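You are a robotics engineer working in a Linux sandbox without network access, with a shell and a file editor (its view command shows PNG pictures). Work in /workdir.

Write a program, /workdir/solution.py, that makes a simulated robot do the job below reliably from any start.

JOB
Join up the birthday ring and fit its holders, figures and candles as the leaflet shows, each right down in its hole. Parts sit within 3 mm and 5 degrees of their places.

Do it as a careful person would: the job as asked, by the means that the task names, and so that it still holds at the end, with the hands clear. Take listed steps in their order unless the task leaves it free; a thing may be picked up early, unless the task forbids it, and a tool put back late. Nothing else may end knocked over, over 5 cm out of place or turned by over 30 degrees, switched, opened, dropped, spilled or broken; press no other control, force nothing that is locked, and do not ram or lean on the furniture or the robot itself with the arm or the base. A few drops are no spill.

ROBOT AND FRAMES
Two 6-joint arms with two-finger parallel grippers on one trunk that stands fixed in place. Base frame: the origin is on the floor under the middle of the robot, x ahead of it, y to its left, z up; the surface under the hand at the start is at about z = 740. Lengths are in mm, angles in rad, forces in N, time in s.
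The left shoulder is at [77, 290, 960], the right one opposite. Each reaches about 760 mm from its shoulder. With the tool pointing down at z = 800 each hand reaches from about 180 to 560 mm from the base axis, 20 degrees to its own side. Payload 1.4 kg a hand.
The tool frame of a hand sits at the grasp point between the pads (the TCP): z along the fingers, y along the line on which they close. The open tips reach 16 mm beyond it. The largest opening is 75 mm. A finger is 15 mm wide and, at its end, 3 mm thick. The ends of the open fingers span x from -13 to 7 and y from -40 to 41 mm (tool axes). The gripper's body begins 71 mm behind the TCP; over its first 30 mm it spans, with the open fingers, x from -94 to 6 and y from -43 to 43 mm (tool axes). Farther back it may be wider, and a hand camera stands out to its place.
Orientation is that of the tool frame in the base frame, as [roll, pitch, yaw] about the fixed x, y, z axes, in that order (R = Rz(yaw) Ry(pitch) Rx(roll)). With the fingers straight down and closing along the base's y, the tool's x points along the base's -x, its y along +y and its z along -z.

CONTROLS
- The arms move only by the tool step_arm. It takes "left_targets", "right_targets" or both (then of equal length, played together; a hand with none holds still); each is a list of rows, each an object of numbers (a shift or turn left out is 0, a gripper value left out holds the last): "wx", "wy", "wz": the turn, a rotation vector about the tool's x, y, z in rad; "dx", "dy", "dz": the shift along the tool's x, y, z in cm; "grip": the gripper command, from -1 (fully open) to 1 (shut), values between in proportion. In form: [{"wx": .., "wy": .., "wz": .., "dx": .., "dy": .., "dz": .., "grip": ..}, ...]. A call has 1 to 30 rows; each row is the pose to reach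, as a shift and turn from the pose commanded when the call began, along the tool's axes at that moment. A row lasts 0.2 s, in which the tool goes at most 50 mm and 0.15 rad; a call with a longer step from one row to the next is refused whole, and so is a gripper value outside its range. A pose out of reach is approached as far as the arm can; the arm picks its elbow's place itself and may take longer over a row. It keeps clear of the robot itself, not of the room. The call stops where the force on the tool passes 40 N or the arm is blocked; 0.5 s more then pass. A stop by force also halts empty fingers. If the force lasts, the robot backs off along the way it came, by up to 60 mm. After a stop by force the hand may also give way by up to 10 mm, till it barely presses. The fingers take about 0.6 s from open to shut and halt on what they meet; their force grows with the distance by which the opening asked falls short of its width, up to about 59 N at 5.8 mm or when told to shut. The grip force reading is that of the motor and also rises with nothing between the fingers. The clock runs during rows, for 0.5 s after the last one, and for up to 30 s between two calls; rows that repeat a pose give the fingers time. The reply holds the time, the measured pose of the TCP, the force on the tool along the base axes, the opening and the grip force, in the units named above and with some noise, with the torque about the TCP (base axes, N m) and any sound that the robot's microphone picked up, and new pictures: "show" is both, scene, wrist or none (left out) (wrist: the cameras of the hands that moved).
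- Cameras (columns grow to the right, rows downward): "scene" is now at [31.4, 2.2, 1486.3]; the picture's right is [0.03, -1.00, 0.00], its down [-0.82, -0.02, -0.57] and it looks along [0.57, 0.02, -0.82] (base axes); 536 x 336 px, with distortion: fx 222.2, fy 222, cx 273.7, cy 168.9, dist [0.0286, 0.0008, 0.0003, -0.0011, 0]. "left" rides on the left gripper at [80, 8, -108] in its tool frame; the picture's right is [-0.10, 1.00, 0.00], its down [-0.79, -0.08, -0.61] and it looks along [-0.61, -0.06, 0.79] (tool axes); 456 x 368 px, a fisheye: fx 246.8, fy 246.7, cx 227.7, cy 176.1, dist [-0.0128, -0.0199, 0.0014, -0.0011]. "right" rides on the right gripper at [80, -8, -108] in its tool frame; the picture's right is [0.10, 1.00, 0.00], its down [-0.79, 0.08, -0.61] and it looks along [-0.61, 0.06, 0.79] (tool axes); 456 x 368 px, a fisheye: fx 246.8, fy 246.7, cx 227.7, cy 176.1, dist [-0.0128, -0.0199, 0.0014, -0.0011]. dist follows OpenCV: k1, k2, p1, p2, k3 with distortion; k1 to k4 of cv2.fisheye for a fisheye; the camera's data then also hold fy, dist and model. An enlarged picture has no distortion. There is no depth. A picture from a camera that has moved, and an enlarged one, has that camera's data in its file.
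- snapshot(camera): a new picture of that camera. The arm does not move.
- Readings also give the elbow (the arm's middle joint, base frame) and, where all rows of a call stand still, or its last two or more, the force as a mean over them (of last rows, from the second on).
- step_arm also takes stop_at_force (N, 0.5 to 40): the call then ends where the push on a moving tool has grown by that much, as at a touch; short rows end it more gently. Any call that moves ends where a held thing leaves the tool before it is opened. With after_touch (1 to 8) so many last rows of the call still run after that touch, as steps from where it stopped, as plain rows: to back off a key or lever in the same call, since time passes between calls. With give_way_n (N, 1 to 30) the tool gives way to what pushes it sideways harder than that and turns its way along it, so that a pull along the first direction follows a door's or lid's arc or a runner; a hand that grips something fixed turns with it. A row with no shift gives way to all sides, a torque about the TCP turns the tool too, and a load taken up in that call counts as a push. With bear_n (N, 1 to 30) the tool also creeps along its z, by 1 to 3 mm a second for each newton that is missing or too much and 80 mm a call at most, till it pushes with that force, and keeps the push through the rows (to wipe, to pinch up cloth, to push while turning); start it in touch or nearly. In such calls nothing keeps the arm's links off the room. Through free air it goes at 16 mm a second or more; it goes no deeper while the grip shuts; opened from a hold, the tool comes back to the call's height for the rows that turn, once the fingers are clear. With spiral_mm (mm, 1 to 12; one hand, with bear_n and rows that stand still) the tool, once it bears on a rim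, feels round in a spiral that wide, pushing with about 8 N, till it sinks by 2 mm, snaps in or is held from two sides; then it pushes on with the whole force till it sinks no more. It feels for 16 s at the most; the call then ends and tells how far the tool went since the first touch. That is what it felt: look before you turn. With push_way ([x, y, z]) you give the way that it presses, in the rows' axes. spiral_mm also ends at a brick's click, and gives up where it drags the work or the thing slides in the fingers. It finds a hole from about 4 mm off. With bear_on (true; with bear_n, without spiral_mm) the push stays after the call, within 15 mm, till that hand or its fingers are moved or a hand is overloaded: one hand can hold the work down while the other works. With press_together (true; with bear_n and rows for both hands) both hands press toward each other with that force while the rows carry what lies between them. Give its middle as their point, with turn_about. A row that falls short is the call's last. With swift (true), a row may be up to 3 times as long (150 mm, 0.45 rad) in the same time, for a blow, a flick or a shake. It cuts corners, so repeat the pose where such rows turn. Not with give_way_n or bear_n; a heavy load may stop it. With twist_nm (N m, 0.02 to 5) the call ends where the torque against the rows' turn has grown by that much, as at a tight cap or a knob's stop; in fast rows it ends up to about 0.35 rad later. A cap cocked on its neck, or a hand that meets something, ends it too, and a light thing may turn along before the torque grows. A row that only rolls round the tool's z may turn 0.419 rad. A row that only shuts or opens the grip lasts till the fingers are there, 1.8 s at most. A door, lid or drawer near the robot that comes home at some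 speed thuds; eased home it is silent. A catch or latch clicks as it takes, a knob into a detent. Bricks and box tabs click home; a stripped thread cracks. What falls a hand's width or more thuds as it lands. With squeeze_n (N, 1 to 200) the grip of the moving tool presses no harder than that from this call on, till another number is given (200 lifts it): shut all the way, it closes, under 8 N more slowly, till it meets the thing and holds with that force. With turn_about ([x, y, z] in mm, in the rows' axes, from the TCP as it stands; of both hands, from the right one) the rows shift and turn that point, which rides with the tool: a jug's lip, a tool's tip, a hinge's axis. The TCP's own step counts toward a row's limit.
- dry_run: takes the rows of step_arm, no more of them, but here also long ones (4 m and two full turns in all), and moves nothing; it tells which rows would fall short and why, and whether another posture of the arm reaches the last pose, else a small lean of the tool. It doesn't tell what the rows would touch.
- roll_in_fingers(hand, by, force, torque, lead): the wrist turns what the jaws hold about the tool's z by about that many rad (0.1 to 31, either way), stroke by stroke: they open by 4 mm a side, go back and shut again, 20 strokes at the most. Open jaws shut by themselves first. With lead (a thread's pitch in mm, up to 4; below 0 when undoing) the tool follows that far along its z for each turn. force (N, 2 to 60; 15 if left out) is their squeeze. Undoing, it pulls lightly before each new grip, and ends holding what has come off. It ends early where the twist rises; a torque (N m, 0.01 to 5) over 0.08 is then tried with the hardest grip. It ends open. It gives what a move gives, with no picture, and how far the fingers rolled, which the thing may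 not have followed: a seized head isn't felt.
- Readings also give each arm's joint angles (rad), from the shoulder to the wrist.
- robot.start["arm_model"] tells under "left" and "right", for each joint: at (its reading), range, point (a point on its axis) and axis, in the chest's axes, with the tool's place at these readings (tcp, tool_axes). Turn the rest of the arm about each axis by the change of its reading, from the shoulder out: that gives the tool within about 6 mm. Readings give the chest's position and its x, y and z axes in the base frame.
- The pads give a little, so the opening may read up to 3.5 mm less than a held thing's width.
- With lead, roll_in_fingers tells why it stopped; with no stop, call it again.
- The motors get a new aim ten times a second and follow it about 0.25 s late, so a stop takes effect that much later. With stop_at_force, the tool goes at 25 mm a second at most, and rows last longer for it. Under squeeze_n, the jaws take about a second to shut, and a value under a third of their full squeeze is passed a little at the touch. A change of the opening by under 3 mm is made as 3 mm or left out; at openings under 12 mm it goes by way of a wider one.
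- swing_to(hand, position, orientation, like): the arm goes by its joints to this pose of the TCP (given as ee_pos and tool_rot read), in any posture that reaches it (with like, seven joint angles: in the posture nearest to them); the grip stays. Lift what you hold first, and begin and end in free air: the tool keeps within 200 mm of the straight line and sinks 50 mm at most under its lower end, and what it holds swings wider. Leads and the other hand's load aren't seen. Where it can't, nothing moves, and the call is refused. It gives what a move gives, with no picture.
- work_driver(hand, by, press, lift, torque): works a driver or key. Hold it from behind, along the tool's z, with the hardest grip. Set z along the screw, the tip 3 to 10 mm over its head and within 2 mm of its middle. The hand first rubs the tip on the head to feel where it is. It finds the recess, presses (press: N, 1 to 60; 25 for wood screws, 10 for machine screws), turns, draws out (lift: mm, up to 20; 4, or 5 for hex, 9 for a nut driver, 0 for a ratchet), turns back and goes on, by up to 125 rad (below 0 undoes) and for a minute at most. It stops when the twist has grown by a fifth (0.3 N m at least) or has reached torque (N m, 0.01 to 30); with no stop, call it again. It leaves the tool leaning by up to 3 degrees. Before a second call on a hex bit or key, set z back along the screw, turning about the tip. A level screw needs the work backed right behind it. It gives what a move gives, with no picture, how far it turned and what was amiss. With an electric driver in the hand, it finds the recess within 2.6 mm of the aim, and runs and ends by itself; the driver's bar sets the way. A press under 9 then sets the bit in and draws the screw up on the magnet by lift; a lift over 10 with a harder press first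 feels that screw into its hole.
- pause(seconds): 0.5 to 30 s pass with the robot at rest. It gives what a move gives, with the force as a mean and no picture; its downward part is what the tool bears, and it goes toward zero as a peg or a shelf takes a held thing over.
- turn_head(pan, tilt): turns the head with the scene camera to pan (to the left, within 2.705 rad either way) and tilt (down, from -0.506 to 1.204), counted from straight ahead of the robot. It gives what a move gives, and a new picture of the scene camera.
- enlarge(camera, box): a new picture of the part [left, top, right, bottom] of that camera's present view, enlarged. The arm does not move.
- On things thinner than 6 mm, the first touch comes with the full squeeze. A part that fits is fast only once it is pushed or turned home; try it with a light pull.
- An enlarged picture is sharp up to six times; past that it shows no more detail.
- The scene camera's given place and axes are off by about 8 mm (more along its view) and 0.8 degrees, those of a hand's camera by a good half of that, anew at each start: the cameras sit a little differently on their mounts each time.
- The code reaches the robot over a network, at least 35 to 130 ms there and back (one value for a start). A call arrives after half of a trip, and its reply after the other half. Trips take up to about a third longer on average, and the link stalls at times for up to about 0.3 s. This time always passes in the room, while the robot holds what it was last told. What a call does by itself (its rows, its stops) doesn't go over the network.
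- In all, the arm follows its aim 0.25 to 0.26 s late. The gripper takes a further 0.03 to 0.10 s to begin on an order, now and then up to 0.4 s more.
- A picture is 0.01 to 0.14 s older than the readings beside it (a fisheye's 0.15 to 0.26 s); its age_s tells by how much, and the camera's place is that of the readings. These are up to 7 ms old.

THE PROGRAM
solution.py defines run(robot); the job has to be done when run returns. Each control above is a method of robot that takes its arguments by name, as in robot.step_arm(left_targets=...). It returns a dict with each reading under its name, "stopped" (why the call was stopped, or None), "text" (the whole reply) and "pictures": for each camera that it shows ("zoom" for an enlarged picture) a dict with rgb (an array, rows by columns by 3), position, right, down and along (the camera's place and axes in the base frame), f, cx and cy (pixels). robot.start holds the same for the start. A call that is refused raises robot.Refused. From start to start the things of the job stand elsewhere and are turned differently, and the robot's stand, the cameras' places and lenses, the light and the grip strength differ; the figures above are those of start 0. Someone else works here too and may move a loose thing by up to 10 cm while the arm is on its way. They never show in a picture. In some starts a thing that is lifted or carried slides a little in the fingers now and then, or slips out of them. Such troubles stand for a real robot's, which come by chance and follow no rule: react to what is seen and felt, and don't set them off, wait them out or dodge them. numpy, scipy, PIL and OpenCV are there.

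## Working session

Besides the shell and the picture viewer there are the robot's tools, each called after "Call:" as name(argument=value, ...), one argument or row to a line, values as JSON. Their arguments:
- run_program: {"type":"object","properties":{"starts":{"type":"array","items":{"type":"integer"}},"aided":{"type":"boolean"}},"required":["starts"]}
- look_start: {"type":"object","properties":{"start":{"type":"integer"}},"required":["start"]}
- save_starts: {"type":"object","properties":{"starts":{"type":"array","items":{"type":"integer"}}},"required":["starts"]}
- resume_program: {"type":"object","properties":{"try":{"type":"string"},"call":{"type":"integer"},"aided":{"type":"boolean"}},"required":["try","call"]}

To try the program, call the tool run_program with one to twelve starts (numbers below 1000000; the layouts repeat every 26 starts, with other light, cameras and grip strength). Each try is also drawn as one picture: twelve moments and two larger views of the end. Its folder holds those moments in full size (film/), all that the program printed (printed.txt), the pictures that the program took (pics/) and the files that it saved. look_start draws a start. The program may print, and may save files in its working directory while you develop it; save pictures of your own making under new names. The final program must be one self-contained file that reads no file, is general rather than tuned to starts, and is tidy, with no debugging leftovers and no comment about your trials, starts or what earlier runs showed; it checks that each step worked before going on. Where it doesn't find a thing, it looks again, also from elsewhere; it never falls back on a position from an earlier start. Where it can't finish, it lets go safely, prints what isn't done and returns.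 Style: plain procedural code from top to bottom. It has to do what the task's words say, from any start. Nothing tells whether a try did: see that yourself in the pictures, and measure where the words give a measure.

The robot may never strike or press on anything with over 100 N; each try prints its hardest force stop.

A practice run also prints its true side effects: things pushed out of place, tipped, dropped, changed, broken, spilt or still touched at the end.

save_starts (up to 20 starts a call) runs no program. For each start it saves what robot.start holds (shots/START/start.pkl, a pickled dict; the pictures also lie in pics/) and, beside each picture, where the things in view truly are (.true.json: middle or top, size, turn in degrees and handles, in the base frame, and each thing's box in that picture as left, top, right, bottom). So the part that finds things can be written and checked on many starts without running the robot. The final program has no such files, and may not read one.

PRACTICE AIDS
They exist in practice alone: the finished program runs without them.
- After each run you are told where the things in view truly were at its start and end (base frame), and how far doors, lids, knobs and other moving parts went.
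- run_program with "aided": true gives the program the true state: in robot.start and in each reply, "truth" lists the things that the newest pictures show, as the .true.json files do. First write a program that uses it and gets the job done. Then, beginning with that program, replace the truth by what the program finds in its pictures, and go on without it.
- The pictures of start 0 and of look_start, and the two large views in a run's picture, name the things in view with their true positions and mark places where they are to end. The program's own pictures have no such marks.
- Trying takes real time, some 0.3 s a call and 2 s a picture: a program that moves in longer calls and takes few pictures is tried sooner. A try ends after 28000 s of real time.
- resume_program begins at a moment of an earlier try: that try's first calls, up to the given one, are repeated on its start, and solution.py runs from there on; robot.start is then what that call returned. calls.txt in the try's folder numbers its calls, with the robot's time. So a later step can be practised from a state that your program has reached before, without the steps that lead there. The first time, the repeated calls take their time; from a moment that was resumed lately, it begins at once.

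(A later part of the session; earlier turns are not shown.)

```bash
cd /workdir && cat src/p2*.py
```

```text
# ---------------------------------------------------------------- finding things
# A thing is a dict: kind, pose, and the pose's covariance as "error".

# The board's colour serves to even out each picture's colour cast and brightness.
BOARD_COLOUR = np.array([0.93, 0.69, 0.585])
# Least and greatest hue, least saturation and least brightness.
TINTS = {"blue": (180, 235, 0.2, 0.6), "orange": (24, 66, 0.2, 1.15), "pink": (280, 368, 0.05, 1.15),
         "toadstool": (345, 371, 0.4, 0.4), "fir": (90, 160, 0.25, 0.2), "pear": (40, 66, 0.45, 0.6),
         "candle": (28, 64, 0.2, 0.6), "holder": (27, 72, 0.22, 0.4), "board": (2, 29, 0.2, 0.4)}
# The heights between which a turned part shows its tint.
TINTED = {"toadstool": (39, 56), "fir": (21, 60), "pear": (16, 50), "candle": (24, 74), "holder": (0, 25)}
# Heights at which a part's lowest point can come to rest.
LEVELS = np.r_[TABLE_Z, BOARD_Z + np.array([0, 8, 11.7, 15.6, 18, 20])]
# The share of a thing's edges that has to show.
GOOD_MATCH = 0.55
# Tilts at which a turned part is also sought: cocked in a hole, or leaning on something.
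LEANING_TILTS = [22, 45]


def colour_gains(view):
    """The factors that give the board its usual colour or, where it is not known, make the room grey."""
    if "board" in state:
        points = board_grid(20, 25, 1)
        points = points[in_picture(view, project(view, points))]
        points = points[unhidden(points, view["pose"][:3, 3], state["things"], view.get("gripper"))]
        if len(points) > 10:
            return BOARD_COLOUR / np.median(sample(view["image"], project(view, points)[None])[0], axis=0)
    colours = view["image"][view["image"].min(2) > 1][::7]
    return 1 / np.median(colours / colours[:, 1:2], axis=0) / np.median(colours[:, 1])


def tint_mask(view, kind):
    if "hsv" not in view:
        gains = colour_gains(view).astype(np.float32)
        view["hsv"] = cv2.cvtColor(np.maximum(view["image"], 0) * gains, cv2.COLOR_RGB2HSV)
    hue, saturation, value = np.moveaxis(view["hsv"], -1, 0)
    low, high, pale, dark = TINTS[kind]
    mask = ((hue - low) % 360 < high - low) & (saturation > pale) & (value > dark)
    if kind == "pink":
        mask |= (saturation < 0.13) & (value > 1.35)
    return mask.astype(np.float32)


def tint_spots(kind):
    if kind in TINTED:
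        skin, (low, high) = SHAPES[kind]["skin"], TINTED[kind]
        return skin[(skin[:, 2] >= low) & (skin[:, 2] <= high)][::5] * (0.8, 0.8, 1)
    return np.vstack([np.c_[arc((0, 0), radius, -55, 55, 10), np.full(10, RING_HEIGHT)] for radius in (73, 107)])


def quality(view, mask, kind, pose, found, others):
    """How well edges and tint bear out a fitted pose, from 0 to 1."""
    spots = apply(pose, tint_spots(kind))
    spots = spots[unhidden(spots, view["pose"][:3, 3], others) & in_picture(view, project(view, spots))]
    if len(spots) < 3:
        return 0.0
    return found * min(1.0, 0.4 + sample(mask, project(view, spots)[None]).mean())


def silhouette(view, kind, pose):
    return cv2.convexHull(project(view, apply(pose, SHAPES[kind]["skin"])).astype(np.float32))[:, 0]


def surroundings(view, mask, kind, pose, known):
    """The shares of the bare ground just around a part's image that have its tint, and that have not."""
    line, way = along_loop(silhouette(view, kind, pose), 3)
    pixels = line + way[:, ::-1] * (1, -1) * 3 * pixels_per_mm(view, pose[:3, 3])
    bare = unhidden(on_level(view, pixels, BOARD_Z + 1), view["pose"][:3, 3], known) & in_picture(view, pixels)
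    tinted = sample(mask, pixels[None])[0] > 0.5
    return np.mean(bare & tinted), np.mean(bare & ~tinted)


def on_board(points):
    """Points in the board's frame, and their distance from its rim (below 0 inside)."""
    local = apply(inverse(state["board"]), points)
    return local, (np.abs(local[..., :2]) - state["board size"] / 2).max(-1)


def board_grid(margin, step, height):
    """Points all over the board, at a height above it."""
    depth, length = state["board size"] / 2 - margin
    return apply(state["board"], [(x, y, height) for x in np.arange(-depth, depth + 1, step)
                                  for y in np.arange(-length, length + 1, step)])


def ground_gap(points):
    """Signed distance of points from the table and the board."""
    points = np.asarray(points, float)
    return np.minimum(points[..., 2] - TABLE_Z, np.maximum(on_board(points)[1], points[..., 2] - BOARD_Z))


def room_gap(points):
    """Distance of points from the table, the board, the leaflet and the bench on the right."""
    local = on_board(points)[0]
    depth, length = state["board size"] / 2
    low, high = state["leaflet"]
    leaflet = np.maximum(0.87 * (depth + 20 - local[:, 0]) + 0.5 * local[:, 2],
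                         np.maximum(low - local[:, 1], local[:, 1] - high))
    bench = np.maximum(local[:, 1] + length + 205, local[:, 2] - 230)
    return np.min([ground_gap(points), leaflet, bench], axis=0)


def thing_gap(points, things):
    """Signed distance of points from the nearest of the things; far things are left out."""
    gap = np.full(len(points), 50.0)
    for thing in things:
        kind, pose = thing["kind"], thing["pose"]
        near = np.linalg.norm(points - middle(kind, pose), axis=1) < SHAPES[kind]["reach"] + 25
        if near.any():
            gap[near] = np.minimum(gap[near], distance(kind, pose, points[near]))
    return gap


def skin_of(thing):
    return apply(thing["pose"], SHAPES[thing["kind"]]["skin"])


def settled(view, kind, pose, others):
    """Slides a pose along the line of sight to the lowest level at which it is clear of all else."""
    eye, centre = view["pose"][:3, 3], middle(kind, pose)
    for level in LEVELS:
        moved = shift(*(eye - centre) * (level - lowest(kind, pose)) / (eye[2] - centre[2])) @ pose
        skin = apply(moved, SHAPES[kind]["skin"])
        if min(ground_gap(skin).min(), thing_gap(skin, others).min()) > -2.2:
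            return moved
    return None


def search_spots(view, mask, kind, known):
    """Points that cover the tinted patches near the board which no small known part explains."""
    shape = SHAPES[kind]
    scale = view["f"] / (view["pose"][2, 3] - BOARD_Z)
    cell = int(scale * (12 if kind in PROFILES else 24))
    share = cv2.blur(mask, (cell // 2, cell // 2))[::cell // 2, ::cell // 2]
    v, u = np.nonzero(share > 0.5)
    pixels = np.c_[u, v][np.argsort(-share[v, u], kind="stable")] * (cell // 2)
    points = on_level(view, pixels, BOARD_Z + (15 if kind in PROFILES else shape["height"]))
    local, outside = on_board(points)
    wanted = (outside < 200) & (local[:, 0] < state["board size"][0] / 2 + shape["reach"])
    wanted &= local[:, 0] > -state["board size"][0] / 2 - 50
    small = [dict(thing, halo=2.5) for thing in known if thing["kind"] in PROFILES]
    pixels = pixels[wanted][unhidden(points[wanted], view["pose"][:3, 3], small)]
    spots = []
    for pixel in pixels:
        if all(np.abs(pixel - spot).max() > cell for spot in spots):
            spots.append(pixel)
    return spots, 1.3 * cell


def credit(view, mask, kind, pose, found, known):
    """How much speaks for a part that a search has come upon. Places that proved wrong count less."""
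    score = quality(view, mask, kind, pose, found, known)
    score -= 0.08 * min(sum(np.linalg.norm(middle(kind, pose) - place) < 15 for place in state["doubts"]), 2)
    if kind in PIECES:
        return score - 0.1
    skin = apply(pose, SHAPES[kind]["skin"])
    if min(room_gap(skin).min(), thing_gap(skin, known).min()) < -6:
        return 0.0
    shown = len(outline(view, kind, pose, known)[0]) / max(len(outline(view, kind, pose)[0]), 1)
    if kind == "candle":
        # Seen end on, a candle looks like any round thing.
        shown *= min(2 * np.linalg.norm(np.cross(pose[:3, 2], unit(middle(kind, pose) - view["pose"][:3, 3]))), 1)
    tinted, plain = surroundings(view, mask, kind, pose, known)
    return score * min(0.3 + shown, 1) * (1 - tinted) + 0.15 * plain - 0.08 * (lean(pose) > 160)


def search(view, kind, tilts, known):
    """Seeks a kind anywhere in the view, resting at one of the tilts. Gives (credit, pose), best first."""
    shape = SHAPES[kind]
    mask = tint_mask(view, kind)
    spots, reach = search_spots(view, mask, kind, known)
    if kind in PROFILES and any(tilts):
        view = dict(view, image=np.dstack([view["image"], 120 * cv2.GaussianBlur(mask, (0, 0), 1)]), maps={})
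    turns = np.arange(0, 360, min(420 / shape["reach"], 15))
    attitudes = [resting_pose(kind, (0, 0, BOARD_Z), tilt, yaw) for tilt in tilts
                 for yaw in ([0] if kind in PROFILES and tilt % 180 == 0 else turns)]
    hits = []
    for spot in spots:
        tried = []
        for attitude in attitudes:
            anchor = apply(attitude, tint_spots(kind).mean(0))
            pose = shift(*on_level(view, spot, anchor[2]) - anchor) @ attitude
            if kind in PROFILES:
                points, ways = outline(view, kind, pose, spacing=2.0)
            else:
                points, ways = flat_edges(kind, apply(inverse(pose), view["pose"][:3, 3]), 8.0)
            if len(points) > 12:
                tint = mask, project(view, apply(pose, tint_spots(kind)))
                tried += [(score, offset, pose) for score, offset
                          in best_shifts(view, *edge_pixels(view, pose, points, ways), reach, 1, tint)]
        hits += sorted(tried, key=lambda hit: -hit[0])[:3 if kind in PIECES else 5]
    results = []
    for _, offset, pose in sorted(hits, key=lambda hit: -hit[0])[:12 + 5 * COUNTS[kind]]:
        error = spread(*((8, 6, 8, 12) if kind in PIECES else (1, 3, 8, 1) if lean(pose) < 1 else (8, 12, 8, 1)))
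        pose = shifted_in_view(view, middle(kind, pose), pose, offset, spread(1, 1, 1, 0.01))
        if kind in PROFILES:
            pose = settled(view, kind, pose, [thing for thing in known if thing["kind"] not in PROFILES])
        if pose is not None:
            pose, _, found = refine(view, kind, pose, pose, error, known, 5)
            if kind in PIECES and 0.4 < found < 0.9:
                pose, _, found = refine(view, kind, pose, pose, error, known, 8)
            results.append((credit(view, mask, kind, pose, found, known), pose))
    return sorted((result for result in results if result[0] > GOOD_MATCH), key=lambda result: -result[0])


def lies_flat(kind, pose, slack=4.0):
    return kind in PIECES and lean(pose) < 3 and abs(middle(kind, pose)[2] - BOARD_Z - RING_HEIGHT / 2) < slack


def laid_flat(kind, pose):
    return resting_pose(kind, (*middle(kind, pose)[:2], BOARD_Z), 0, bearing(pose[:3, 0]))


def stands(kind, pose):
    return kind in PROFILES and lean(pose) < 8


def stood_up(kind, pose):
    return shift(*middle(kind, pose) - SHAPES[kind]["centre"]) @ turn("z", bearing(pose[:3, 0]))


def sighted(view, kind, pose):
    """A thing as one view places it: less sure along the line of sight than across it."""
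    sight = middle(kind, pose) - view["pose"][:3, 3]
    ray = unit(sight)
    if lies_flat(kind, pose, 2 + np.linalg.norm(sight) / 120):
        pose = shift(*ray * (BOARD_Z + RING_HEIGHT / 2 - middle(kind, pose)[2]) / ray[2]) @ pose
        return {"kind": kind, "pose": laid_flat(kind, pose), "error": spread(0.05, 0.4, 1, 0.1)}
    if stands(kind, pose):
        pose, error = stood_up(kind, pose), spread(0.1, 8, 1, 0.5)
    else:
        error = spread(8, 8, 1, 1) if kind in PROFILES else spread(1.5, 1, 1, 1)
    error[3:, 3:] += 4 * np.outer(ray, ray)
    return {"kind": kind, "pose": pose, "error": error}


def of_kind(kind, things=None):
    return [thing for thing in (state["things"] if things is None else things) if thing["kind"] == kind]


def is_new(view, kind, pose, things):
    """Whether a pose is not just another sight of one of the things."""
    own = silhouette(view, kind, pose)
    shared = [cv2.intersectConvexConvex(own, silhouette(view, kind, thing["pose"]))[0]
              for thing in of_kind(kind, things)]
    return max(shared, default=0) < 0.4 * cv2.contourArea(own)


def confirm(view, kind, pose, others):
    """The thing, if the view shows one at about that pose."""
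    error = spread(3, 2, 4, 3) if kind in PIECES else spread(1 if stands(kind, pose) else 6, 6, 3, 0.5)
    fitted, _, found = refine(view, kind, pose, pose, error, others, 4)
    if found < 0.75 or kind in PIECES:
        fitted, _, found = measure(view, kind, pose, error, others, 5)
    strayed = max(np.linalg.norm(middle(kind, fitted) - middle(kind, pose)) - 5, 0)
    if quality(view, tint_mask(view, kind), kind, fitted, found, others) < GOOD_MATCH - 0.05 + strayed / 50:
        return None
    return sighted(view, kind, fitted)


def turn_right_way(view, thing, others):
    """A lying candle looks much the same both ways round; this keeps the way that fits the view better."""
    if thing["kind"] == "candle" and lean(thing["pose"]) > 30:
        poses = thing["pose"], thing["pose"] @ shift(0, 0, 81) @ turn("x", 180)
        found = [measure(view, "candle", pose, spread(6, 6, 5, 3), others, 12)[2] for pose in poses]
        thing["pose"] = poses[int(found[1] > found[0] + 0.02)]


def propped(kind, pose, things):
    """Whether one of the things touches a part above its lowest point, so that it can rest aslant."""
    skin = apply(pose, SHAPES[kind]["skin"])
    return thing_gap(skin[skin[:, 2] > skin[:, 2].min() + 5], things).min() < 4


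def sightings(view, kind, things):
    """Yields the parts that a search finds beside the things: those that plainly stand, then the best of the rest."""
    results = search(view, kind, [0], things)
    for score, pose in results:
        if score > 0.85 and is_new(view, kind, pose, things):
            yield sighted(view, kind, pose)
    if kind in PROFILES:
        results = [(score + 0.08, pose) for score, pose in search(view, kind, [0], things)]
        results += search(view, kind, RESTING_TILTS[kind][1:], things)
        results += [(score - 0.1, pose) for score, pose in search(view, kind, LEANING_TILTS, things)
                    if propped(kind, pose, things)]
    for score, pose in sorted(results, key=lambda result: -result[0]):
        if score > GOOD_MATCH and is_new(view, kind, pose, things):
            thing = sighted(view, kind, pose)
            turn_right_way(view, thing, things)
            yield thing


def seats(kind, things=None):
    """Where the leaflet puts parts of this kind, given where the parts that take them are."""
    if kind in PIECES:
        return [blue["pose"] @ turn("z", 120 * PIECES.index(kind)) for blue in of_kind("blue", things)]
    if kind == "candle":
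        holders = [holder for holder in of_kind("holder", things) if is_seated(holder, things)]
        return [holder["pose"] @ shift(0, 0, 25 - DEPTHS[kind]) for holder in holders]
    depth = shift(RING_RADIUS, 0, RING_HEIGHT - DEPTHS[kind])
    return [piece["pose"] @ turn("z", angle) @ depth for name in PIECES for piece in of_kind(name, things)
            for angle in ((-40, 40) if kind == "holder" else (0,) * (FIGURE_OF[name] == kind))]


def joint_errors(pose, other, ends=(-60, 60)):
    """How far a piece's knob and socket lie from where they would lie at the other pose."""
    points = [apply(turn("z", end), (RING_RADIUS, 10.45, RING_HEIGHT / 2)) for end in ends]
    return apply(pose, points) - apply(other, points)


def sits_at(kind, pose, seat):
    if kind in PIECES:
        errors = joint_errors(pose, seat)
        return np.linalg.norm(errors[:, :2], axis=1).max() < 12 and np.abs(errors[:, 2]).max() < 5
    error = pose[:3, 3] - seat[:3, 3]
    return np.hypot(error[0], error[1]) < 4 and abs(error[2]) < 5 and lean(inverse(seat) @ pose) < 9


def is_seated(thing, things=None):
    return any(sits_at(thing["kind"], thing["pose"], seat) for seat in seats(thing["kind"], things))


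def centre_in_seat(thing, things=None):
    for seat in seats(thing["kind"], things):
        if sits_at(thing["kind"], thing["pose"], seat):
            thing["pose"] = seat


def move_together(things, change):
    for thing in things:
        thing["pose"] = change @ thing["pose"]


def rack_holes(kind, things):
    """The poses in which a part of this kind stands in its rack."""
    return [rack["pose"] @ shift(0, y, 0) for rack in of_kind(RACK_OF.get(kind), things) for y in RACKS[rack["kind"]]]


def place_in_rack(view, thing, others):
    """Measures a part anew if it stands in its rack or lies on one."""
    racks = [other for other in others if other["kind"] in RACKS]
    foot = thing["pose"][:3, 3]
    ray = unit(view["pose"][:3, 3] - foot)
    for hole in rack_holes(thing["kind"], racks):
        if np.linalg.norm(np.cross(hole[:3, 3] - foot, ray)) < 14 and lean(thing["pose"]) < 12:
            thing.update(confirm(view, thing["kind"], hole, others) or {"pose": hole})
    if thing_gap(skin_of(thing), racks).min() < -4:
        pose = settled(view, thing["kind"], thing["pose"], racks)
        thing["pose"] = thing["pose"] if pose is None else pose


def find_rack(view, kind, things):
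    """A rack, sought under the parts that may stand in it. Gives a list that holds it, or an empty one."""
    feet = [thing["pose"][:2, 3] for thing in things if RACK_OF.get(thing["kind"]) == kind and lean(thing["pose"]) < 12]
    poses = [frame(state["board"][:3, :3], (*foot, BOARD_Z)) @ shift(0, -y, 0) for foot in feet for y in RACKS[kind]]
    fits = [measure(view, kind, pose, spread(0.1, 2, 4, 0.1), things, 6) for pose in poses]
    pose, _, found = max(fits, key=lambda fit: fit[2], default=(None, None, 0))
    return [sighted(view, kind, pose)] if found > GOOD_MATCH else []


def take_stock(view, expected):
    """All things that the view shows: first those in their seats, in the racks and where they were, then the rest."""
    things = [thing for thing in expected if thing["kind"] in RACKS]
    joined = [thing for thing in expected if thing["kind"] in COUNTS and is_seated(thing, expected)]
    for rank, (kind, count) in enumerate(COUNTS.items()):
        later = [thing for thing in expected if thing["kind"] in list(COUNTS)[rank + 1:]]
        former = [thing["pose"] for thing in of_kind(kind, expected)]
        for pose in seats(kind, things + later) + rack_holes(kind, things) + former:
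            if len(of_kind(kind, things)) < count and is_new(view, kind, pose, things):
                thing = confirm(view, kind, pose, things + later)
                things += [thing] if thing and is_new(view, kind, thing["pose"], things) else []
        for thing in islice(sightings(view, kind, things), count - len(of_kind(kind, things))):
            things.append(thing)
        if kind == "blue" and of_kind(kind, things) and of_kind(kind, expected):
            move_together(joined, of_kind(kind, things)[0]["pose"] @ inverse(of_kind(kind, expected)[0]["pose"]))
        for thing in of_kind(kind, things) if kind in PROFILES else []:
            centre_in_seat(thing, things)
    for kind in RACKS:
        things += [] if of_kind(kind, things) else find_rack(view, kind, things)
    for thing in things:
        if thing["kind"] in PROFILES:
            place_in_rack(view, thing, [other for other in things if other is not thing])
    amiss = [thing for thing in expected if thing.get("amiss")]
    for thing in things:
        thing["amiss"] = not is_new(view, thing["kind"], thing["pose"], amiss)
    return things


def find_board(view):
    """Sets the board's pose and size, and the stretch behind it where the leaflet stands."""
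    grid = np.stack(np.meshgrid(np.arange(100, 800, 2.0), np.arange(-450, 900, 2.0), [BOARD_Z]), -1)[:, :, 0]
    brown = (sample(tint_mask(view, "board"), project(view, grid)) > 0.5).astype(np.uint8)
    brown = cv2.morphologyEx(brown, cv2.MORPH_OPEN, np.ones((11, 11)))
    rims = cv2.findContours(brown, cv2.RETR_EXTERNAL, cv2.CHAIN_APPROX_SIMPLE)[0]
    rim = max(rims, key=cv2.contourArea, default=np.zeros((1, 1, 2), int))[:, 0]
    centre, size, angle = cv2.minAreaRect(grid[rim[:, 1], rim[:, 0], :2].astype(np.float32))
    if min(size) < 2 * RING_RADIUS + 80:
        raise RuntimeError("the board is not in sight")
    state["board"] = shift(*centre, BOARD_Z) @ turn("z", (angle + 45) % 90 - 45)
    state["board size"] = np.sort(size) + 2.0
    behind = np.stack(np.meshgrid(state["board size"][0] / 2 + np.arange(30, 90, 2.0), np.arange(-500, 500, 5.0), [0]),
                      -1)[:, :, 0]
    hsv = sample(view["hsv"], project(view, apply(state["board"], behind)))
    white = behind[((hsv[..., 1] < 0.2) & (hsv[..., 2] > 1.3)).mean(1) > 0.3, 0, 1]
    state["leaflet"] = (white.min() - 10, white.max() + 10) if len(white) else (-500, 500)


def head_correction(view, pieces):
    """The correction of the head camera's pose that lays the pieces flat on the board."""
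    sights = []
    for piece in pieces:
        pose = refine(view, piece["kind"], piece["pose"], piece["pose"], spread(10, 5, 30, 30))[0]
        sights.append(inverse(view["pose"]) @ pose @ shift(74, 0, 0))

    def errors(step):
        poses = [nudge(view["pose"], step) @ sight for sight in sights]
        flat = np.array([np.r_[pose[:2, 2] / 0.005, (pose[2, 3] - BOARD_Z) / 0.7] for pose in poses])
        flat /= (1 + (flat ** 2).sum(1)[:, None] / soft) ** 0.4
        return np.r_[step / (0.014, 0.014, 0.014, 8, 8, 10), flat.ravel()]

    step = np.zeros(6)
    for soft in (3000, 100, 9):
        step = least_squares(errors, step, x_scale=[0.01] * 3 + [5] * 3).x
    return nudge(view["pose"], step) @ inverse(view["pose"])
```

Call:
run_program(
  starts=[53,56,59,60,64,69,71,77],
)

```text
start 53: the program ran to its end; ended at 1064 s after 619 calls; force stops 0; side effects: none; picture: runs/027_start53/film.png
truly, at the start (base frame, mm): blue ring piece middle [427.0, 141.0, 758.0], turned -90.0 degrees; orange ring piece middle [523.0, 467.0, 758.0], turned -24.0 degrees; pink ring piece middle [307.0, 489.0, 758.0], turned -51.0 degrees; candle holder middle [347.0, -68.0, 760.0], turned 65.0 degrees; birthday candle middle [483.0, -24.0, 792.0], turned -90.0 degrees; candle holder middle [320.0, -119.0, 760.0], turned -16.0 degrees; birthday candle middle [483.0, -64.0, 792.0], turned -90.0 degrees; candle holder middle [324.0, -240.0, 760.0], turned 167.0 degrees; birthday candle middle [483.0, -104.0, 792.0], turned -90.0 degrees; candle holder middle [265.0, -50.0, 760.0], turned -90.0 degrees; birthday candle middle [484.0, -144.0, 792.0], turned -90.0 degrees; candle holder middle [265.0, -125.0, 760.0], turned -90.0 degrees; birthday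 candle middle [484.0, -184.0, 792.0], turned -90.0 degrees; candle holder middle [264.0, -180.0, 760.0], turned 67.0 degrees; birthday candle middle [484.0, -224.0, 792.0], turned -90.0 degrees; toadstool figure middle [440.0, -134.0, 777.0], turned -17.0 degrees
truly, at the end (base frame, mm): blue ring piece middle [430.0, 140.0, 758.0], turned -90.0 degrees; orange ring piece middle [325.0, 201.0, 758.0], turned 30.0 degrees; pink ring piece middle [324.0, 80.0, 758.0], turned 150.0 degrees; candle holder middle [376.0, 229.0, 768.0], turned 99.0 degrees; birthday candle middle [429.0, 198.0, 810.0], turned -41.0 degrees; candle holder middle [275.0, 171.0, 768.0], turned -11.0 degrees; birthday candle middle [376.0, 229.0, 810.0], turned -42.0 degrees; candle holder middle [275.0, 109.0, 768.0], turned -142.0 degrees; birthday candle middle [375.0, 52.0, 810.0], turned -90.0 degrees; candle holder middle [429.0, 198.0, 768.0], turned -36.0 degrees; birthday candle middle [275.0, 109.0, 810.0], turned -42.0 degrees; candle holder middle [429.0, 83.0, 768.0], turned -61.0 degrees; birthday candle middle [276.0, 171.0, 810.0], turned -42.0 degrees; candle holder middle [375.0, 52.0, 768.0], turned 102.0 degrees; birthday candle middle [429.0, 83.0, 810.0], turned -54.0 degrees; toadstool figure middle [450.0, 140.0, 785.0], turned 6.0 degrees
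The ring is complete.

start 56: the program ran to its end; ended at 1038 s after 580 calls; force stops 0; side effects: none; picture: runs/027_start56/film.png
truly, at the start (base frame, mm): blue ring piece middle [480.0, 155.0, 758.0], turned -90.0 degrees; orange ring piece middle [520.0, 420.0, 758.0], turned -90.0 degrees; pink ring piece middle [345.0, 504.0, 758.0], turned 159.0 degrees; candle holder middle [385.0, -35.0, 760.0], turned -90.0 degrees; birthday candle middle [535.0, -10.0, 792.0], turned -90.0 degrees; candle holder middle [377.0, -86.0, 760.0], turned -38.0 degrees; birthday candle middle [535.0, -50.0, 792.0], turned -90.0 degrees; candle holder middle [403.0, -162.0, 760.0], turned 31.0 degrees; birthday candle middle [535.0, -90.0, 792.0], turned -90.0 degrees; candle holder middle [317.0, -35.0, 760.0], turned -90.0 degrees; birthday candle middle [535.0, -130.0, 792.0], turned -90.0 degrees; candle holder middle [317.0, -110.0, 760.0], turned -90.0 degrees; birthday candle middle [535.0, -170.0, 792.0], turned -90.0 degrees; candle holder middle [346.0, -250.0, 752.0], turned 61.0 degrees; birthday candle middle [535.0, -210.0, 792.0], turned -90.0 degrees; toadstool figure middle [460.0, -110.0, 777.0], turned -90.0 degrees
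truly, at the end (base frame, mm): blue ring piece middle [482.0, 154.0, 758.0], turned -90.0 degrees; orange ring piece middle [377.0, 215.0, 758.0], turned 30.0 degrees; pink ring piece middle [376.0, 94.0, 758.0], turned 150.0 degrees; candle holder middle [428.0, 243.0, 768.0], turned -52.0 degrees; birthday candle middle [482.0, 212.0, 810.0], turned -78.0 degrees; candle holder middle [328.0, 186.0, 768.0], turned -5.0 degrees; birthday candle middle [429.0, 243.0, 810.0], turned -53.0 degrees; candle holder middle [428.0, 66.0, 768.0], turned 50.0 degrees; birthday candle middle [328.0, 124.0, 810.0], turned -55.0 degrees; candle holder middle [481.0, 212.0, 768.0], turned -37.0 degrees; birthday candle middle [428.0, 66.0, 810.0], turned -53.0 degrees; candle holder middle [481.0, 97.0, 768.0], turned -43.0 degrees; birthday candle middle [328.0, 186.0, 810.0], turned -42.0 degrees; candle holder middle [328.0, 124.0, 768.0], turned 112.0 degrees; birthday candle middle [481.0, 96.0, 810.0], turned -54.0 degrees; toadstool figure middle [502.0, 154.0, 785.0], turned -66.0 degrees
Trying again: the left arm was stopped: stopped in row 4 (left hand): the held thing left the tool; the commanded pose is now the measured one
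Trying again: the holder slipped out of the fingers
The ring is complete.

start 59: the program ran to its end; ended at 965 s after 543 calls; force stops 0; side effects: none; picture: runs/027_start59/film.png
truly, at the start (base frame, mm): blue ring piece middle [480.0, 205.0, 758.0], turned -90.0 degrees; orange ring piece middle [520.0, 470.0, 758.0], turned -90.0 degrees; pink ring piece middle [401.0, 535.0, 758.0], turned -88.0 degrees; candle holder middle [382.0, -6.0, 760.0], turned -178.0 degrees; birthday candle middle [535.0, 40.0, 792.0], turned -90.0 degrees; candle holder middle [380.0, -81.0, 760.0], turned -173.0 degrees; birthday candle middle [535.0, 0.0, 792.0], turned -90.0 degrees; candle holder middle [385.0, -135.0, 760.0], turned -90.0 degrees; birthday candle middle [535.0, -40.0, 792.0], turned -90.0 degrees; candle holder middle [306.0, -11.0, 760.0], turned -45.0 degrees; birthday candle middle [535.0, -80.0, 792.0], turned -90.0 degrees; candle holder middle [317.0, -60.0, 760.0], turned -90.0 degrees; birthday candle middle [535.0, -120.0, 792.0], turned -90.0 degrees; candle holder middle [317.0, -135.0, 760.0], turned -90.0 degrees; birthday candle middle [535.0, -160.0, 792.0], turned -90.0 degrees; toadstool figure middle [488.0, -64.0, 777.0], turned 141.0 degrees
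truly, at the end (base frame, mm): blue ring piece middle [483.0, 205.0, 758.0], turned -90.0 degrees; orange ring piece middle [378.0, 266.0, 758.0], turned 30.0 degrees; pink ring piece middle [378.0, 144.0, 758.0], turned 150.0 degrees; candle holder middle [429.0, 294.0, 768.0], turned -128.0 degrees; birthday candle middle [483.0, 262.0, 810.0], turned -78.0 degrees; candle holder middle [329.0, 236.0, 768.0], turned -125.0 degrees; birthday candle middle [430.0, 294.0, 810.0], turned -65.0 degrees; candle holder middle [329.0, 174.0, 768.0], turned -66.0 degrees; birthday candle middle [482.0, 146.0, 810.0], turned -78.0 degrees; candle holder middle [482.0, 263.0, 768.0], turned 4.0 degrees; birthday candle middle [329.0, 236.0, 810.0], turned -75.0 degrees; candle holder middle [482.0, 147.0, 768.0], turned -68.0 degrees; birthday candle middle [329.0, 174.0, 810.0], turned -55.0 degrees; candle holder middle [429.0, 117.0, 768.0], turned -42.0 degrees; birthday candle middle [430.0, 117.0, 810.0], turned -53.0 degrees; toadstool figure middle [503.0, 205.0, 785.0], turned 153.0 degrees
The ring is complete.

start 60: the program ran to its end; ended at 948 s after 536 calls; force stops 0; side effects: none; picture: runs/027_start60/film.png
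truly, at the start (base frame, mm): blue ring piece middle [480.0, 255.0, 758.0], turned -90.0 degrees; orange ring piece middle [535.0, 561.0, 758.0], turned 80.0 degrees; pink ring piece middle [307.0, 575.0, 758.0], turned -126.0 degrees; candle holder middle [385.0, 65.0, 760.0], turned -90.0 degrees; birthday candle middle [535.0, 90.0, 792.0], turned -90.0 degrees; candle holder middle [404.0, 14.0, 760.0], turned -36.0 degrees; birthday candle middle [535.0, 50.0, 792.0], turned -90.0 degrees; candle holder middle [373.0, -61.0, 760.0], turned 33.0 degrees; birthday candle middle [535.0, 10.0, 792.0], turned -90.0 degrees; candle holder middle [317.0, 65.0, 760.0], turned -90.0 degrees; birthday candle middle [535.0, -30.0, 792.0], turned -90.0 degrees; candle holder middle [317.0, -10.0, 760.0], turned -90.0 degrees; birthday candle middle [535.0, -70.0, 792.0], turned -90.0 degrees; candle holder middle [319.0, -101.0, 760.0], turned 58.0 degrees; birthday candle middle [535.0, -110.0, 792.0], turned -90.0 degrees; toadstool figure middle [460.0, -10.0, 777.0], turned -90.0 degrees
truly, at the end (base frame, mm): blue ring piece middle [480.0, 254.0, 758.0], turned -90.0 degrees; orange ring piece middle [375.0, 315.0, 758.0], turned 30.0 degrees; pink ring piece middle [375.0, 193.0, 758.0], turned 150.0 degrees; candle holder middle [426.0, 343.0, 768.0], turned -55.0 degrees; birthday candle middle [479.0, 312.0, 810.0], turned -79.0 degrees; candle holder middle [326.0, 285.0, 768.0], turned -12.0 degrees; birthday candle middle [426.0, 343.0, 810.0], turned -78.0 degrees; candle holder middle [326.0, 223.0, 768.0], turned 48.0 degrees; birthday candle middle [479.0, 196.0, 810.0], turned -78.0 degrees; candle holder middle [479.0, 312.0, 768.0], turned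 -42.0 degrees; birthday candle middle [326.0, 285.0, 810.0], turned -102.0 degrees; candle holder middle [479.0, 196.0, 768.0], turned -54.0 degrees; birthday candle middle [326.0, 223.0, 810.0], turned -54.0 degrees; candle holder middle [426.0, 166.0, 768.0], turned 89.0 degrees; birthday candle middle [426.0, 166.0, 810.0], turned -66.0 degrees; toadstool figure middle [500.0, 254.0, 785.0], turned -66.0 degrees
The ring is complete.

start 64: the program ran to its end; ended at 1010 s after 558 calls; force stops 0; side effects: none; picture: runs/027_start64/film.png
truly, at the start (base frame, mm): blue ring piece middle [430.0, 155.0, 758.0], turned -90.0 degrees; orange ring piece middle [501.0, 518.0, 758.0], turned 60.0 degrees; pink ring piece middle [330.0, 420.0, 758.0], turned -90.0 degrees; candle holder middle [335.0, -35.0, 760.0], turned -90.0 degrees; birthday candle middle [485.0, -10.0, 792.0], turned -90.0 degrees; candle holder middle [335.0, -110.0, 760.0], turned -90.0 degrees; birthday candle middle [485.0, -50.0, 792.0], turned -90.0 degrees; candle holder middle [342.0, -165.0, 760.0], turned -162.0 degrees; birthday candle middle [485.0, -90.0, 792.0], turned -90.0 degrees; candle holder middle [267.0, -35.0, 760.0], turned -90.0 degrees; birthday candle middle [485.0, -130.0, 792.0], turned -90.0 degrees; candle holder middle [267.0, -110.0, 760.0], turned -90.0 degrees; birthday candle middle [485.0, -170.0, 792.0], turned -90.0 degrees; candle holder middle [359.0, -253.0, 752.0], turned -34.0 degrees; birthday candle middle [485.0, -210.0, 792.0], turned -90.0 degrees; toadstool figure middle [410.0, -110.0, 777.0], turned -90.0 degrees
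truly, at the end (base frame, mm): blue ring piece middle [430.0, 155.0, 758.0], turned -90.0 degrees; orange ring piece middle [325.0, 216.0, 758.0], turned 30.0 degrees; pink ring piece middle [325.0, 94.0, 758.0], turned 150.0 degrees; candle holder middle [429.0, 213.0, 768.0], turned -55.0 degrees; birthday candle middle [429.0, 213.0, 810.0], turned -91.0 degrees; candle holder middle [276.0, 186.0, 768.0], turned -65.0 degrees; birthday candle middle [376.0, 244.0, 810.0], turned -79.0 degrees; candle holder middle [276.0, 124.0, 768.0], turned -127.0 degrees; birthday candle middle [377.0, 67.0, 810.0], turned -91.0 degrees; candle holder middle [376.0, 244.0, 768.0], turned -53.0 degrees; birthday candle middle [276.0, 124.0, 810.0], turned -54.0 degrees; candle holder middle [429.0, 97.0, 768.0], turned -43.0 degrees; birthday candle middle [276.0, 186.0, 810.0], turned -30.0 degrees; candle holder middle [376.0, 67.0, 768.0], turned -12.0 degrees; birthday candle middle [429.0, 96.0, 810.0], turned -54.0 degrees; toadstool figure middle [450.0, 155.0, 785.0], turned -54.0 degrees
The ring is complete.

start 69: the program ran to its end; ended at 1013 s after 576 calls; force stops 0; side effects: none; picture: runs/027_start69/film.png
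truly, at the start (base frame, mm): blue ring piece middle [480.0, 155.0, 758.0], turned -90.0 degrees; orange ring piece middle [556.0, 456.0, 758.0], turned 95.0 degrees; pink ring piece middle [380.0, 420.0, 758.0], turned -90.0 degrees; candle holder middle [385.0, -35.0, 760.0], turned -90.0 degrees; birthday candle middle [535.0, -10.0, 792.0], turned -90.0 degrees; candle holder middle [402.0, -90.0, 760.0], turned 123.0 degrees; birthday candle middle [535.0, -50.0, 792.0], turned -90.0 degrees; candle holder middle [363.0, -164.0, 760.0], turned -2.0 degrees; birthday candle middle [535.0, -90.0, 792.0], turned -90.0 degrees; candle holder middle [314.0, -59.0, 760.0], turned -134.0 degrees; birthday candle middle [535.0, -130.0, 792.0], turned -90.0 degrees; candle holder middle [317.0, -110.0, 760.0], turned -90.0 degrees; birthday candle middle [535.0, -170.0, 792.0], turned -90.0 degrees; candle holder middle [336.0, -215.0, 760.0], turned 49.0 degrees; birthday candle middle [535.0, -210.0, 792.0], turned -90.0 degrees; toadstool figure middle [460.0, -110.0, 777.0], turned -90.0 degrees
truly, at the end (base frame, mm): blue ring piece middle [482.0, 153.0, 758.0], turned -91.0 degrees; orange ring piece middle [378.0, 216.0, 758.0], turned 29.0 degrees; pink ring piece middle [377.0, 94.0, 758.0], turned 149.0 degrees; candle holder middle [430.0, 243.0, 768.0], turned -53.0 degrees; birthday candle middle [482.0, 211.0, 810.0], turned -79.0 degrees; candle holder middle [328.0, 186.0, 768.0], turned 127.0 degrees; birthday candle middle [430.0, 243.0, 810.0], turned -54.0 degrees; candle holder middle [427.0, 66.0, 768.0], turned 25.0 degrees; birthday candle middle [328.0, 125.0, 810.0], turned -54.0 degrees; candle holder middle [482.0, 211.0, 768.0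], turned -51.0 degrees; birthday candle middle [428.0, 66.0, 810.0], turned -54.0 degrees; candle holder middle [481.0, 96.0, 768.0], turned -42.0 degrees; birthday candle middle [328.0, 186.0, 810.0], turned -42.0 degrees; candle holder middle [328.0, 125.0, 768.0], turned 86.0 degrees; birthday candle middle [481.0, 96.0, 810.0], turned -54.0 degrees; toadstool figure middle [502.0, 153.0, 785.0], turned -66.0 degrees
The ring is complete.

start 71: the program ran to its end; ended at 1064 s after 604 calls; force stops 0; side effects: none; picture: runs/027_start71/film.png
truly, at the start (base frame, mm): blue ring piece middle [480.0, 155.0, 758.0], turned -90.0 degrees; orange ring piece middle [520.0, 420.0, 758.0], turned -90.0 degrees; pink ring piece middle [317.0, 503.0, 758.0], turned -129.0 degrees; candle holder middle [381.0, -44.0, 760.0], turned 161.0 degrees; birthday candle middle [535.0, -10.0, 792.0], turned -90.0 degrees; candle holder middle [371.0, -96.0, 760.0], turned 25.0 degrees; birthday candle middle [535.0, -50.0, 792.0], turned -90.0 degrees; candle holder middle [385.0, -185.0, 760.0], turned -90.0 degrees; birthday candle middle [535.0, -90.0, 792.0], turned -90.0 degrees; candle holder middle [307.0, -54.0, 760.0], turned -60.0 degrees; birthday candle middle [535.0, -130.0, 792.0], turned -90.0 degrees; candle holder middle [306.0, -150.0, 760.0], turned 27.0 degrees; birthday candle middle [535.0, -170.0, 792.0], turned -90.0 degrees; candle holder middle [345.0, -229.0, 760.0], turned 177.0 degrees; birthday candle middle [535.0, -210.0, 792.0], turned -90.0 degrees; toadstool figure middle [460.0, -110.0, 777.0], turned -90.0 degrees
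truly, at the end (base frame, mm): blue ring piece middle [482.0, 155.0, 758.0], turned -90.0 degrees; orange ring piece middle [376.0, 217.0, 758.0], turned 30.0 degrees; pink ring piece middle [376.0, 95.0, 758.0], turned 149.0 degrees; candle holder middle [428.0, 245.0, 768.0], turned -170.0 degrees; birthday candle middle [480.0, 213.0, 810.0], turned -78.0 degrees; candle holder middle [481.0, 97.0, 768.0], turned 47.0 degrees; birthday candle middle [428.0, 245.0, 810.0], turned -54.0 degrees; candle holder middle [327.0, 126.0, 768.0], turned -58.0 degrees; birthday candle middle [327.0, 126.0, 810.0], turned -54.0 degrees; candle holder middle [481.0, 213.0, 768.0], turned -12.0 degrees; birthday candle middle [427.0, 67.0, 810.0], turned -42.0 degrees; candle holder middle [327.0, 187.0, 768.0], turned 61.0 degrees; birthday candle middle [328.0, 188.0, 810.0], turned -42.0 degrees; candle holder middle [426.0, 67.0, 768.0], turned -158.0 degrees; birthday candle middle [481.0, 97.0, 810.0], turned -54.0 degrees; toadstool figure middle [501.0, 155.0, 785.0], turned -66.0 degrees
The ring is complete.

start 77: the program ran to its end; ended at 1050 s after 624 calls; force stops 0; side effects: none; picture: runs/027_start77/film.png
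truly, at the start (base frame, mm): blue ring piece middle [480.0, 205.0, 758.0], turned -90.0 degrees; orange ring piece middle [525.0, 517.0, 758.0], turned 98.0 degrees; pink ring piece middle [346.0, 544.0, 758.0], turned 137.0 degrees; candle holder middle [385.0, 15.0, 760.0], turned -90.0 degrees; birthday candle middle [535.0, 40.0, 792.0], turned -90.0 degrees; candle holder middle [385.0, -60.0, 760.0], turned -90.0 degrees; birthday candle middle [535.0, 0.0, 792.0], turned -90.0 degrees; candle holder middle [364.0, -194.0, 752.0], turned -71.0 degrees; birthday candle middle [535.0, -40.0, 792.0], turned -90.0 degrees; candle holder middle [331.0, 1.0, 760.0], turned -176.0 degrees; birthday candle middle [535.0, -80.0, 792.0], turned -90.0 degrees; candle holder middle [337.0, -50.0, 760.0], turned 68.0 degrees; birthday candle middle [535.0, -120.0, 792.0], turned -90.0 degrees; candle holder middle [317.0, -135.0, 760.0], turned -90.0 degrees; birthday candle middle [535.0, -160.0, 792.0], turned -90.0 degrees; toadstool figure middle [460.0, -60.0, 777.0], turned -90.0 degrees
truly, at the end (base frame, mm): blue ring piece middle [483.0, 205.0, 758.0], turned -90.0 degrees; orange ring piece middle [378.0, 266.0, 758.0], turned 30.0 degrees; pink ring piece middle [378.0, 144.0, 758.0], turned 150.0 degrees; candle holder middle [483.0, 263.0, 768.0], turned -54.0 degrees; birthday candle middle [483.0, 263.0, 810.0], turned -90.0 degrees; candle holder middle [329.0, 237.0, 768.0], turned -52.0 degrees; birthday candle middle [428.0, 294.0, 810.0], turned -66.0 degrees; candle holder middle [329.0, 174.0, 768.0], turned -4.0 degrees; birthday candle middle [483.0, 147.0, 810.0], turned -89.0 degrees; candle holder middle [482.0, 147.0, 768.0], turned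 -137.0 degrees; birthday candle middle [329.0, 174.0, 810.0], turned -54.0 degrees; candle holder middle [428.0, 294.0, 768.0], turned 112.0 degrees; birthday candle middle [430.0, 116.0, 810.0], turned -67.0 degrees; candle holder middle [429.0, 116.0, 768.0], turned -56.0 degrees; birthday candle middle [329.0, 237.0, 810.0], turned -42.0 degrees; toadstool figure middle [503.0, 205.0, 785.0], turned -66.0 degrees
The ring is complete.
```

```bash
cd /workdir; OMP_NUM_THREADS=1 python3 tmp/endv.py 027 53 56 59 60 64 69 71 77; cat src/p*.py | cmp - solution.py && cmp solution.py runs/027_start77/solution.py && cmp solution.py runs/026_start52/solution.py && echo "same final build"; grep -nE "open\(|pickle|truth|trace|imwrite|imread|np\.load|np\.save" solution.py | head; cat runs/02[67]_start*/printed.txt | sort | uniq -c
```

```text
53 2 surveys;  toadstool: match 0.88, 1.5 mm across view, lean 1.6; fir: match 0.77, 0.8 mm across view, lean 0.3; pear: match 0.89, 0.8 mm across view, lean 1.6;
56 3 surveys;  toadstool: match 0.98, 0.8 mm across view, lean 0.2; fir: match 0.80, 0.4 mm across view, lean 0.1; pear: match 0.93, 0.3 mm across view, lean 0.9;
59 2 surveys;  toadstool: match 0.94, 1.1 mm across view, lean 0.6; fir: match 0.84, 1.0 mm across view, lean 0.6; pear: match 0.88, 0.1 mm across view, lean 1.0;
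60 2 surveys;  toadstool: match 0.97, 0.5 mm across view, lean 0.4; fir: match 0.82, 0.9 mm across view, lean 0.3; pear: match 0.88, 0.5 mm across view, lean 1.1;
64 2 surveys;  toadstool: match 0.97, 0.9 mm across view, lean 0.6; fir: match 0.77, 0.3 mm across view, lean 0.6; pear: match 0.90, 0.5 mm across view, lean 1.1;
69 2 surveys;  toadstool: match 0.97, 0.4 mm across view, lean 0.3; fir: match 0.82, 0.2 mm across view, lean 0.8; pear: match 0.94, 0.8 mm across view, lean 0.7;
71 2 surveys;  toadstool: match 0.97, 0.8 mm across view, lean 0.2; fir: match 0.77, 0.3 mm across view, lean 0.1; pear: match 0.95, 0.4 mm across view, lean 0.6;
Still running in the background as job /tmp/bash_jobs.1000/8f564a2f7c3a (pid 13751).
```

```bash
tail -n +9 /tmp/bash_jobs.1000/8f564a2f7c3a/stdout; cat /tmp/bash_jobs.1000/8f564a2f7c3a/stderr
```

```text
77 2 surveys;  toadstool: match 0.97, 0.8 mm across view, lean 0.6; fir: match 0.84, 0.5 mm across view, lean 0.1; pear: match 0.91, 0.2 mm across view, lean 0.7;
same final build
     16 The ring is complete.
      1 Trying again: the holder slipped out of the fingers
      1 Trying again: the left arm was stopped: stopped in row 4 (left hand): the held thing left the tool; the commanded pose is now the measured one
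      2 Trying again: the orange can't be brought there as it is held
```

View /workdir/tmp/a.png

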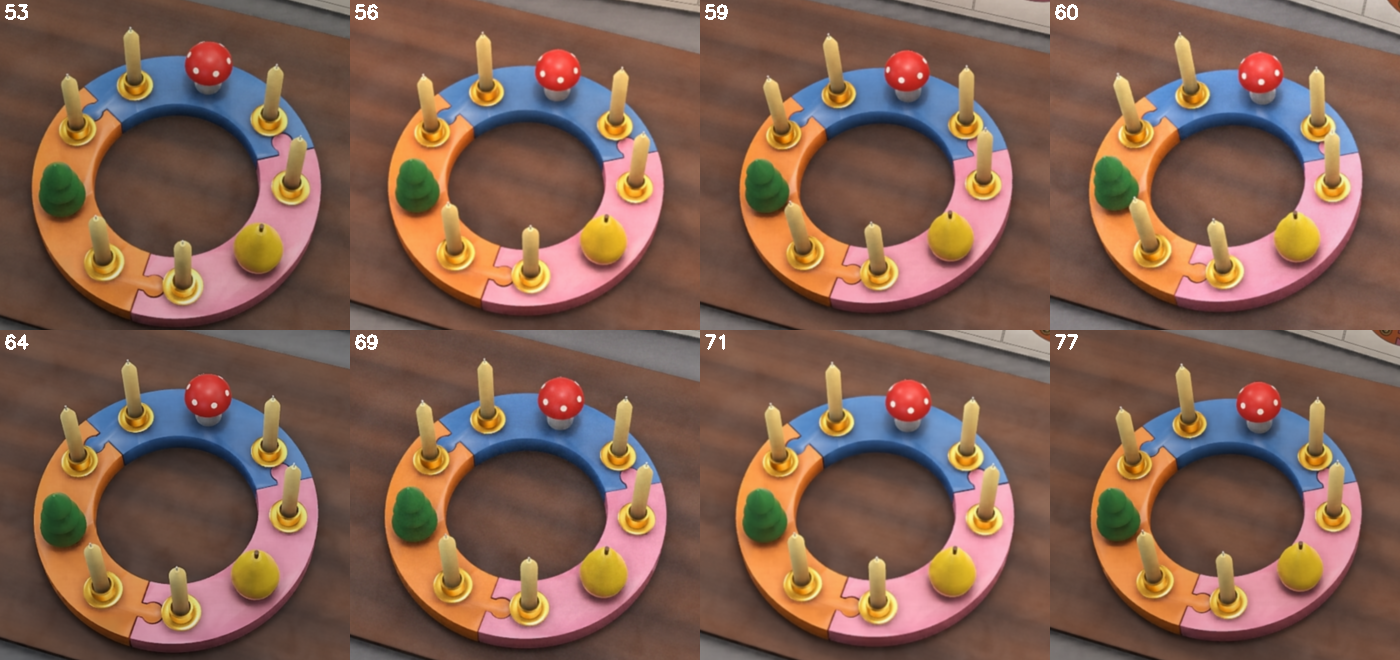

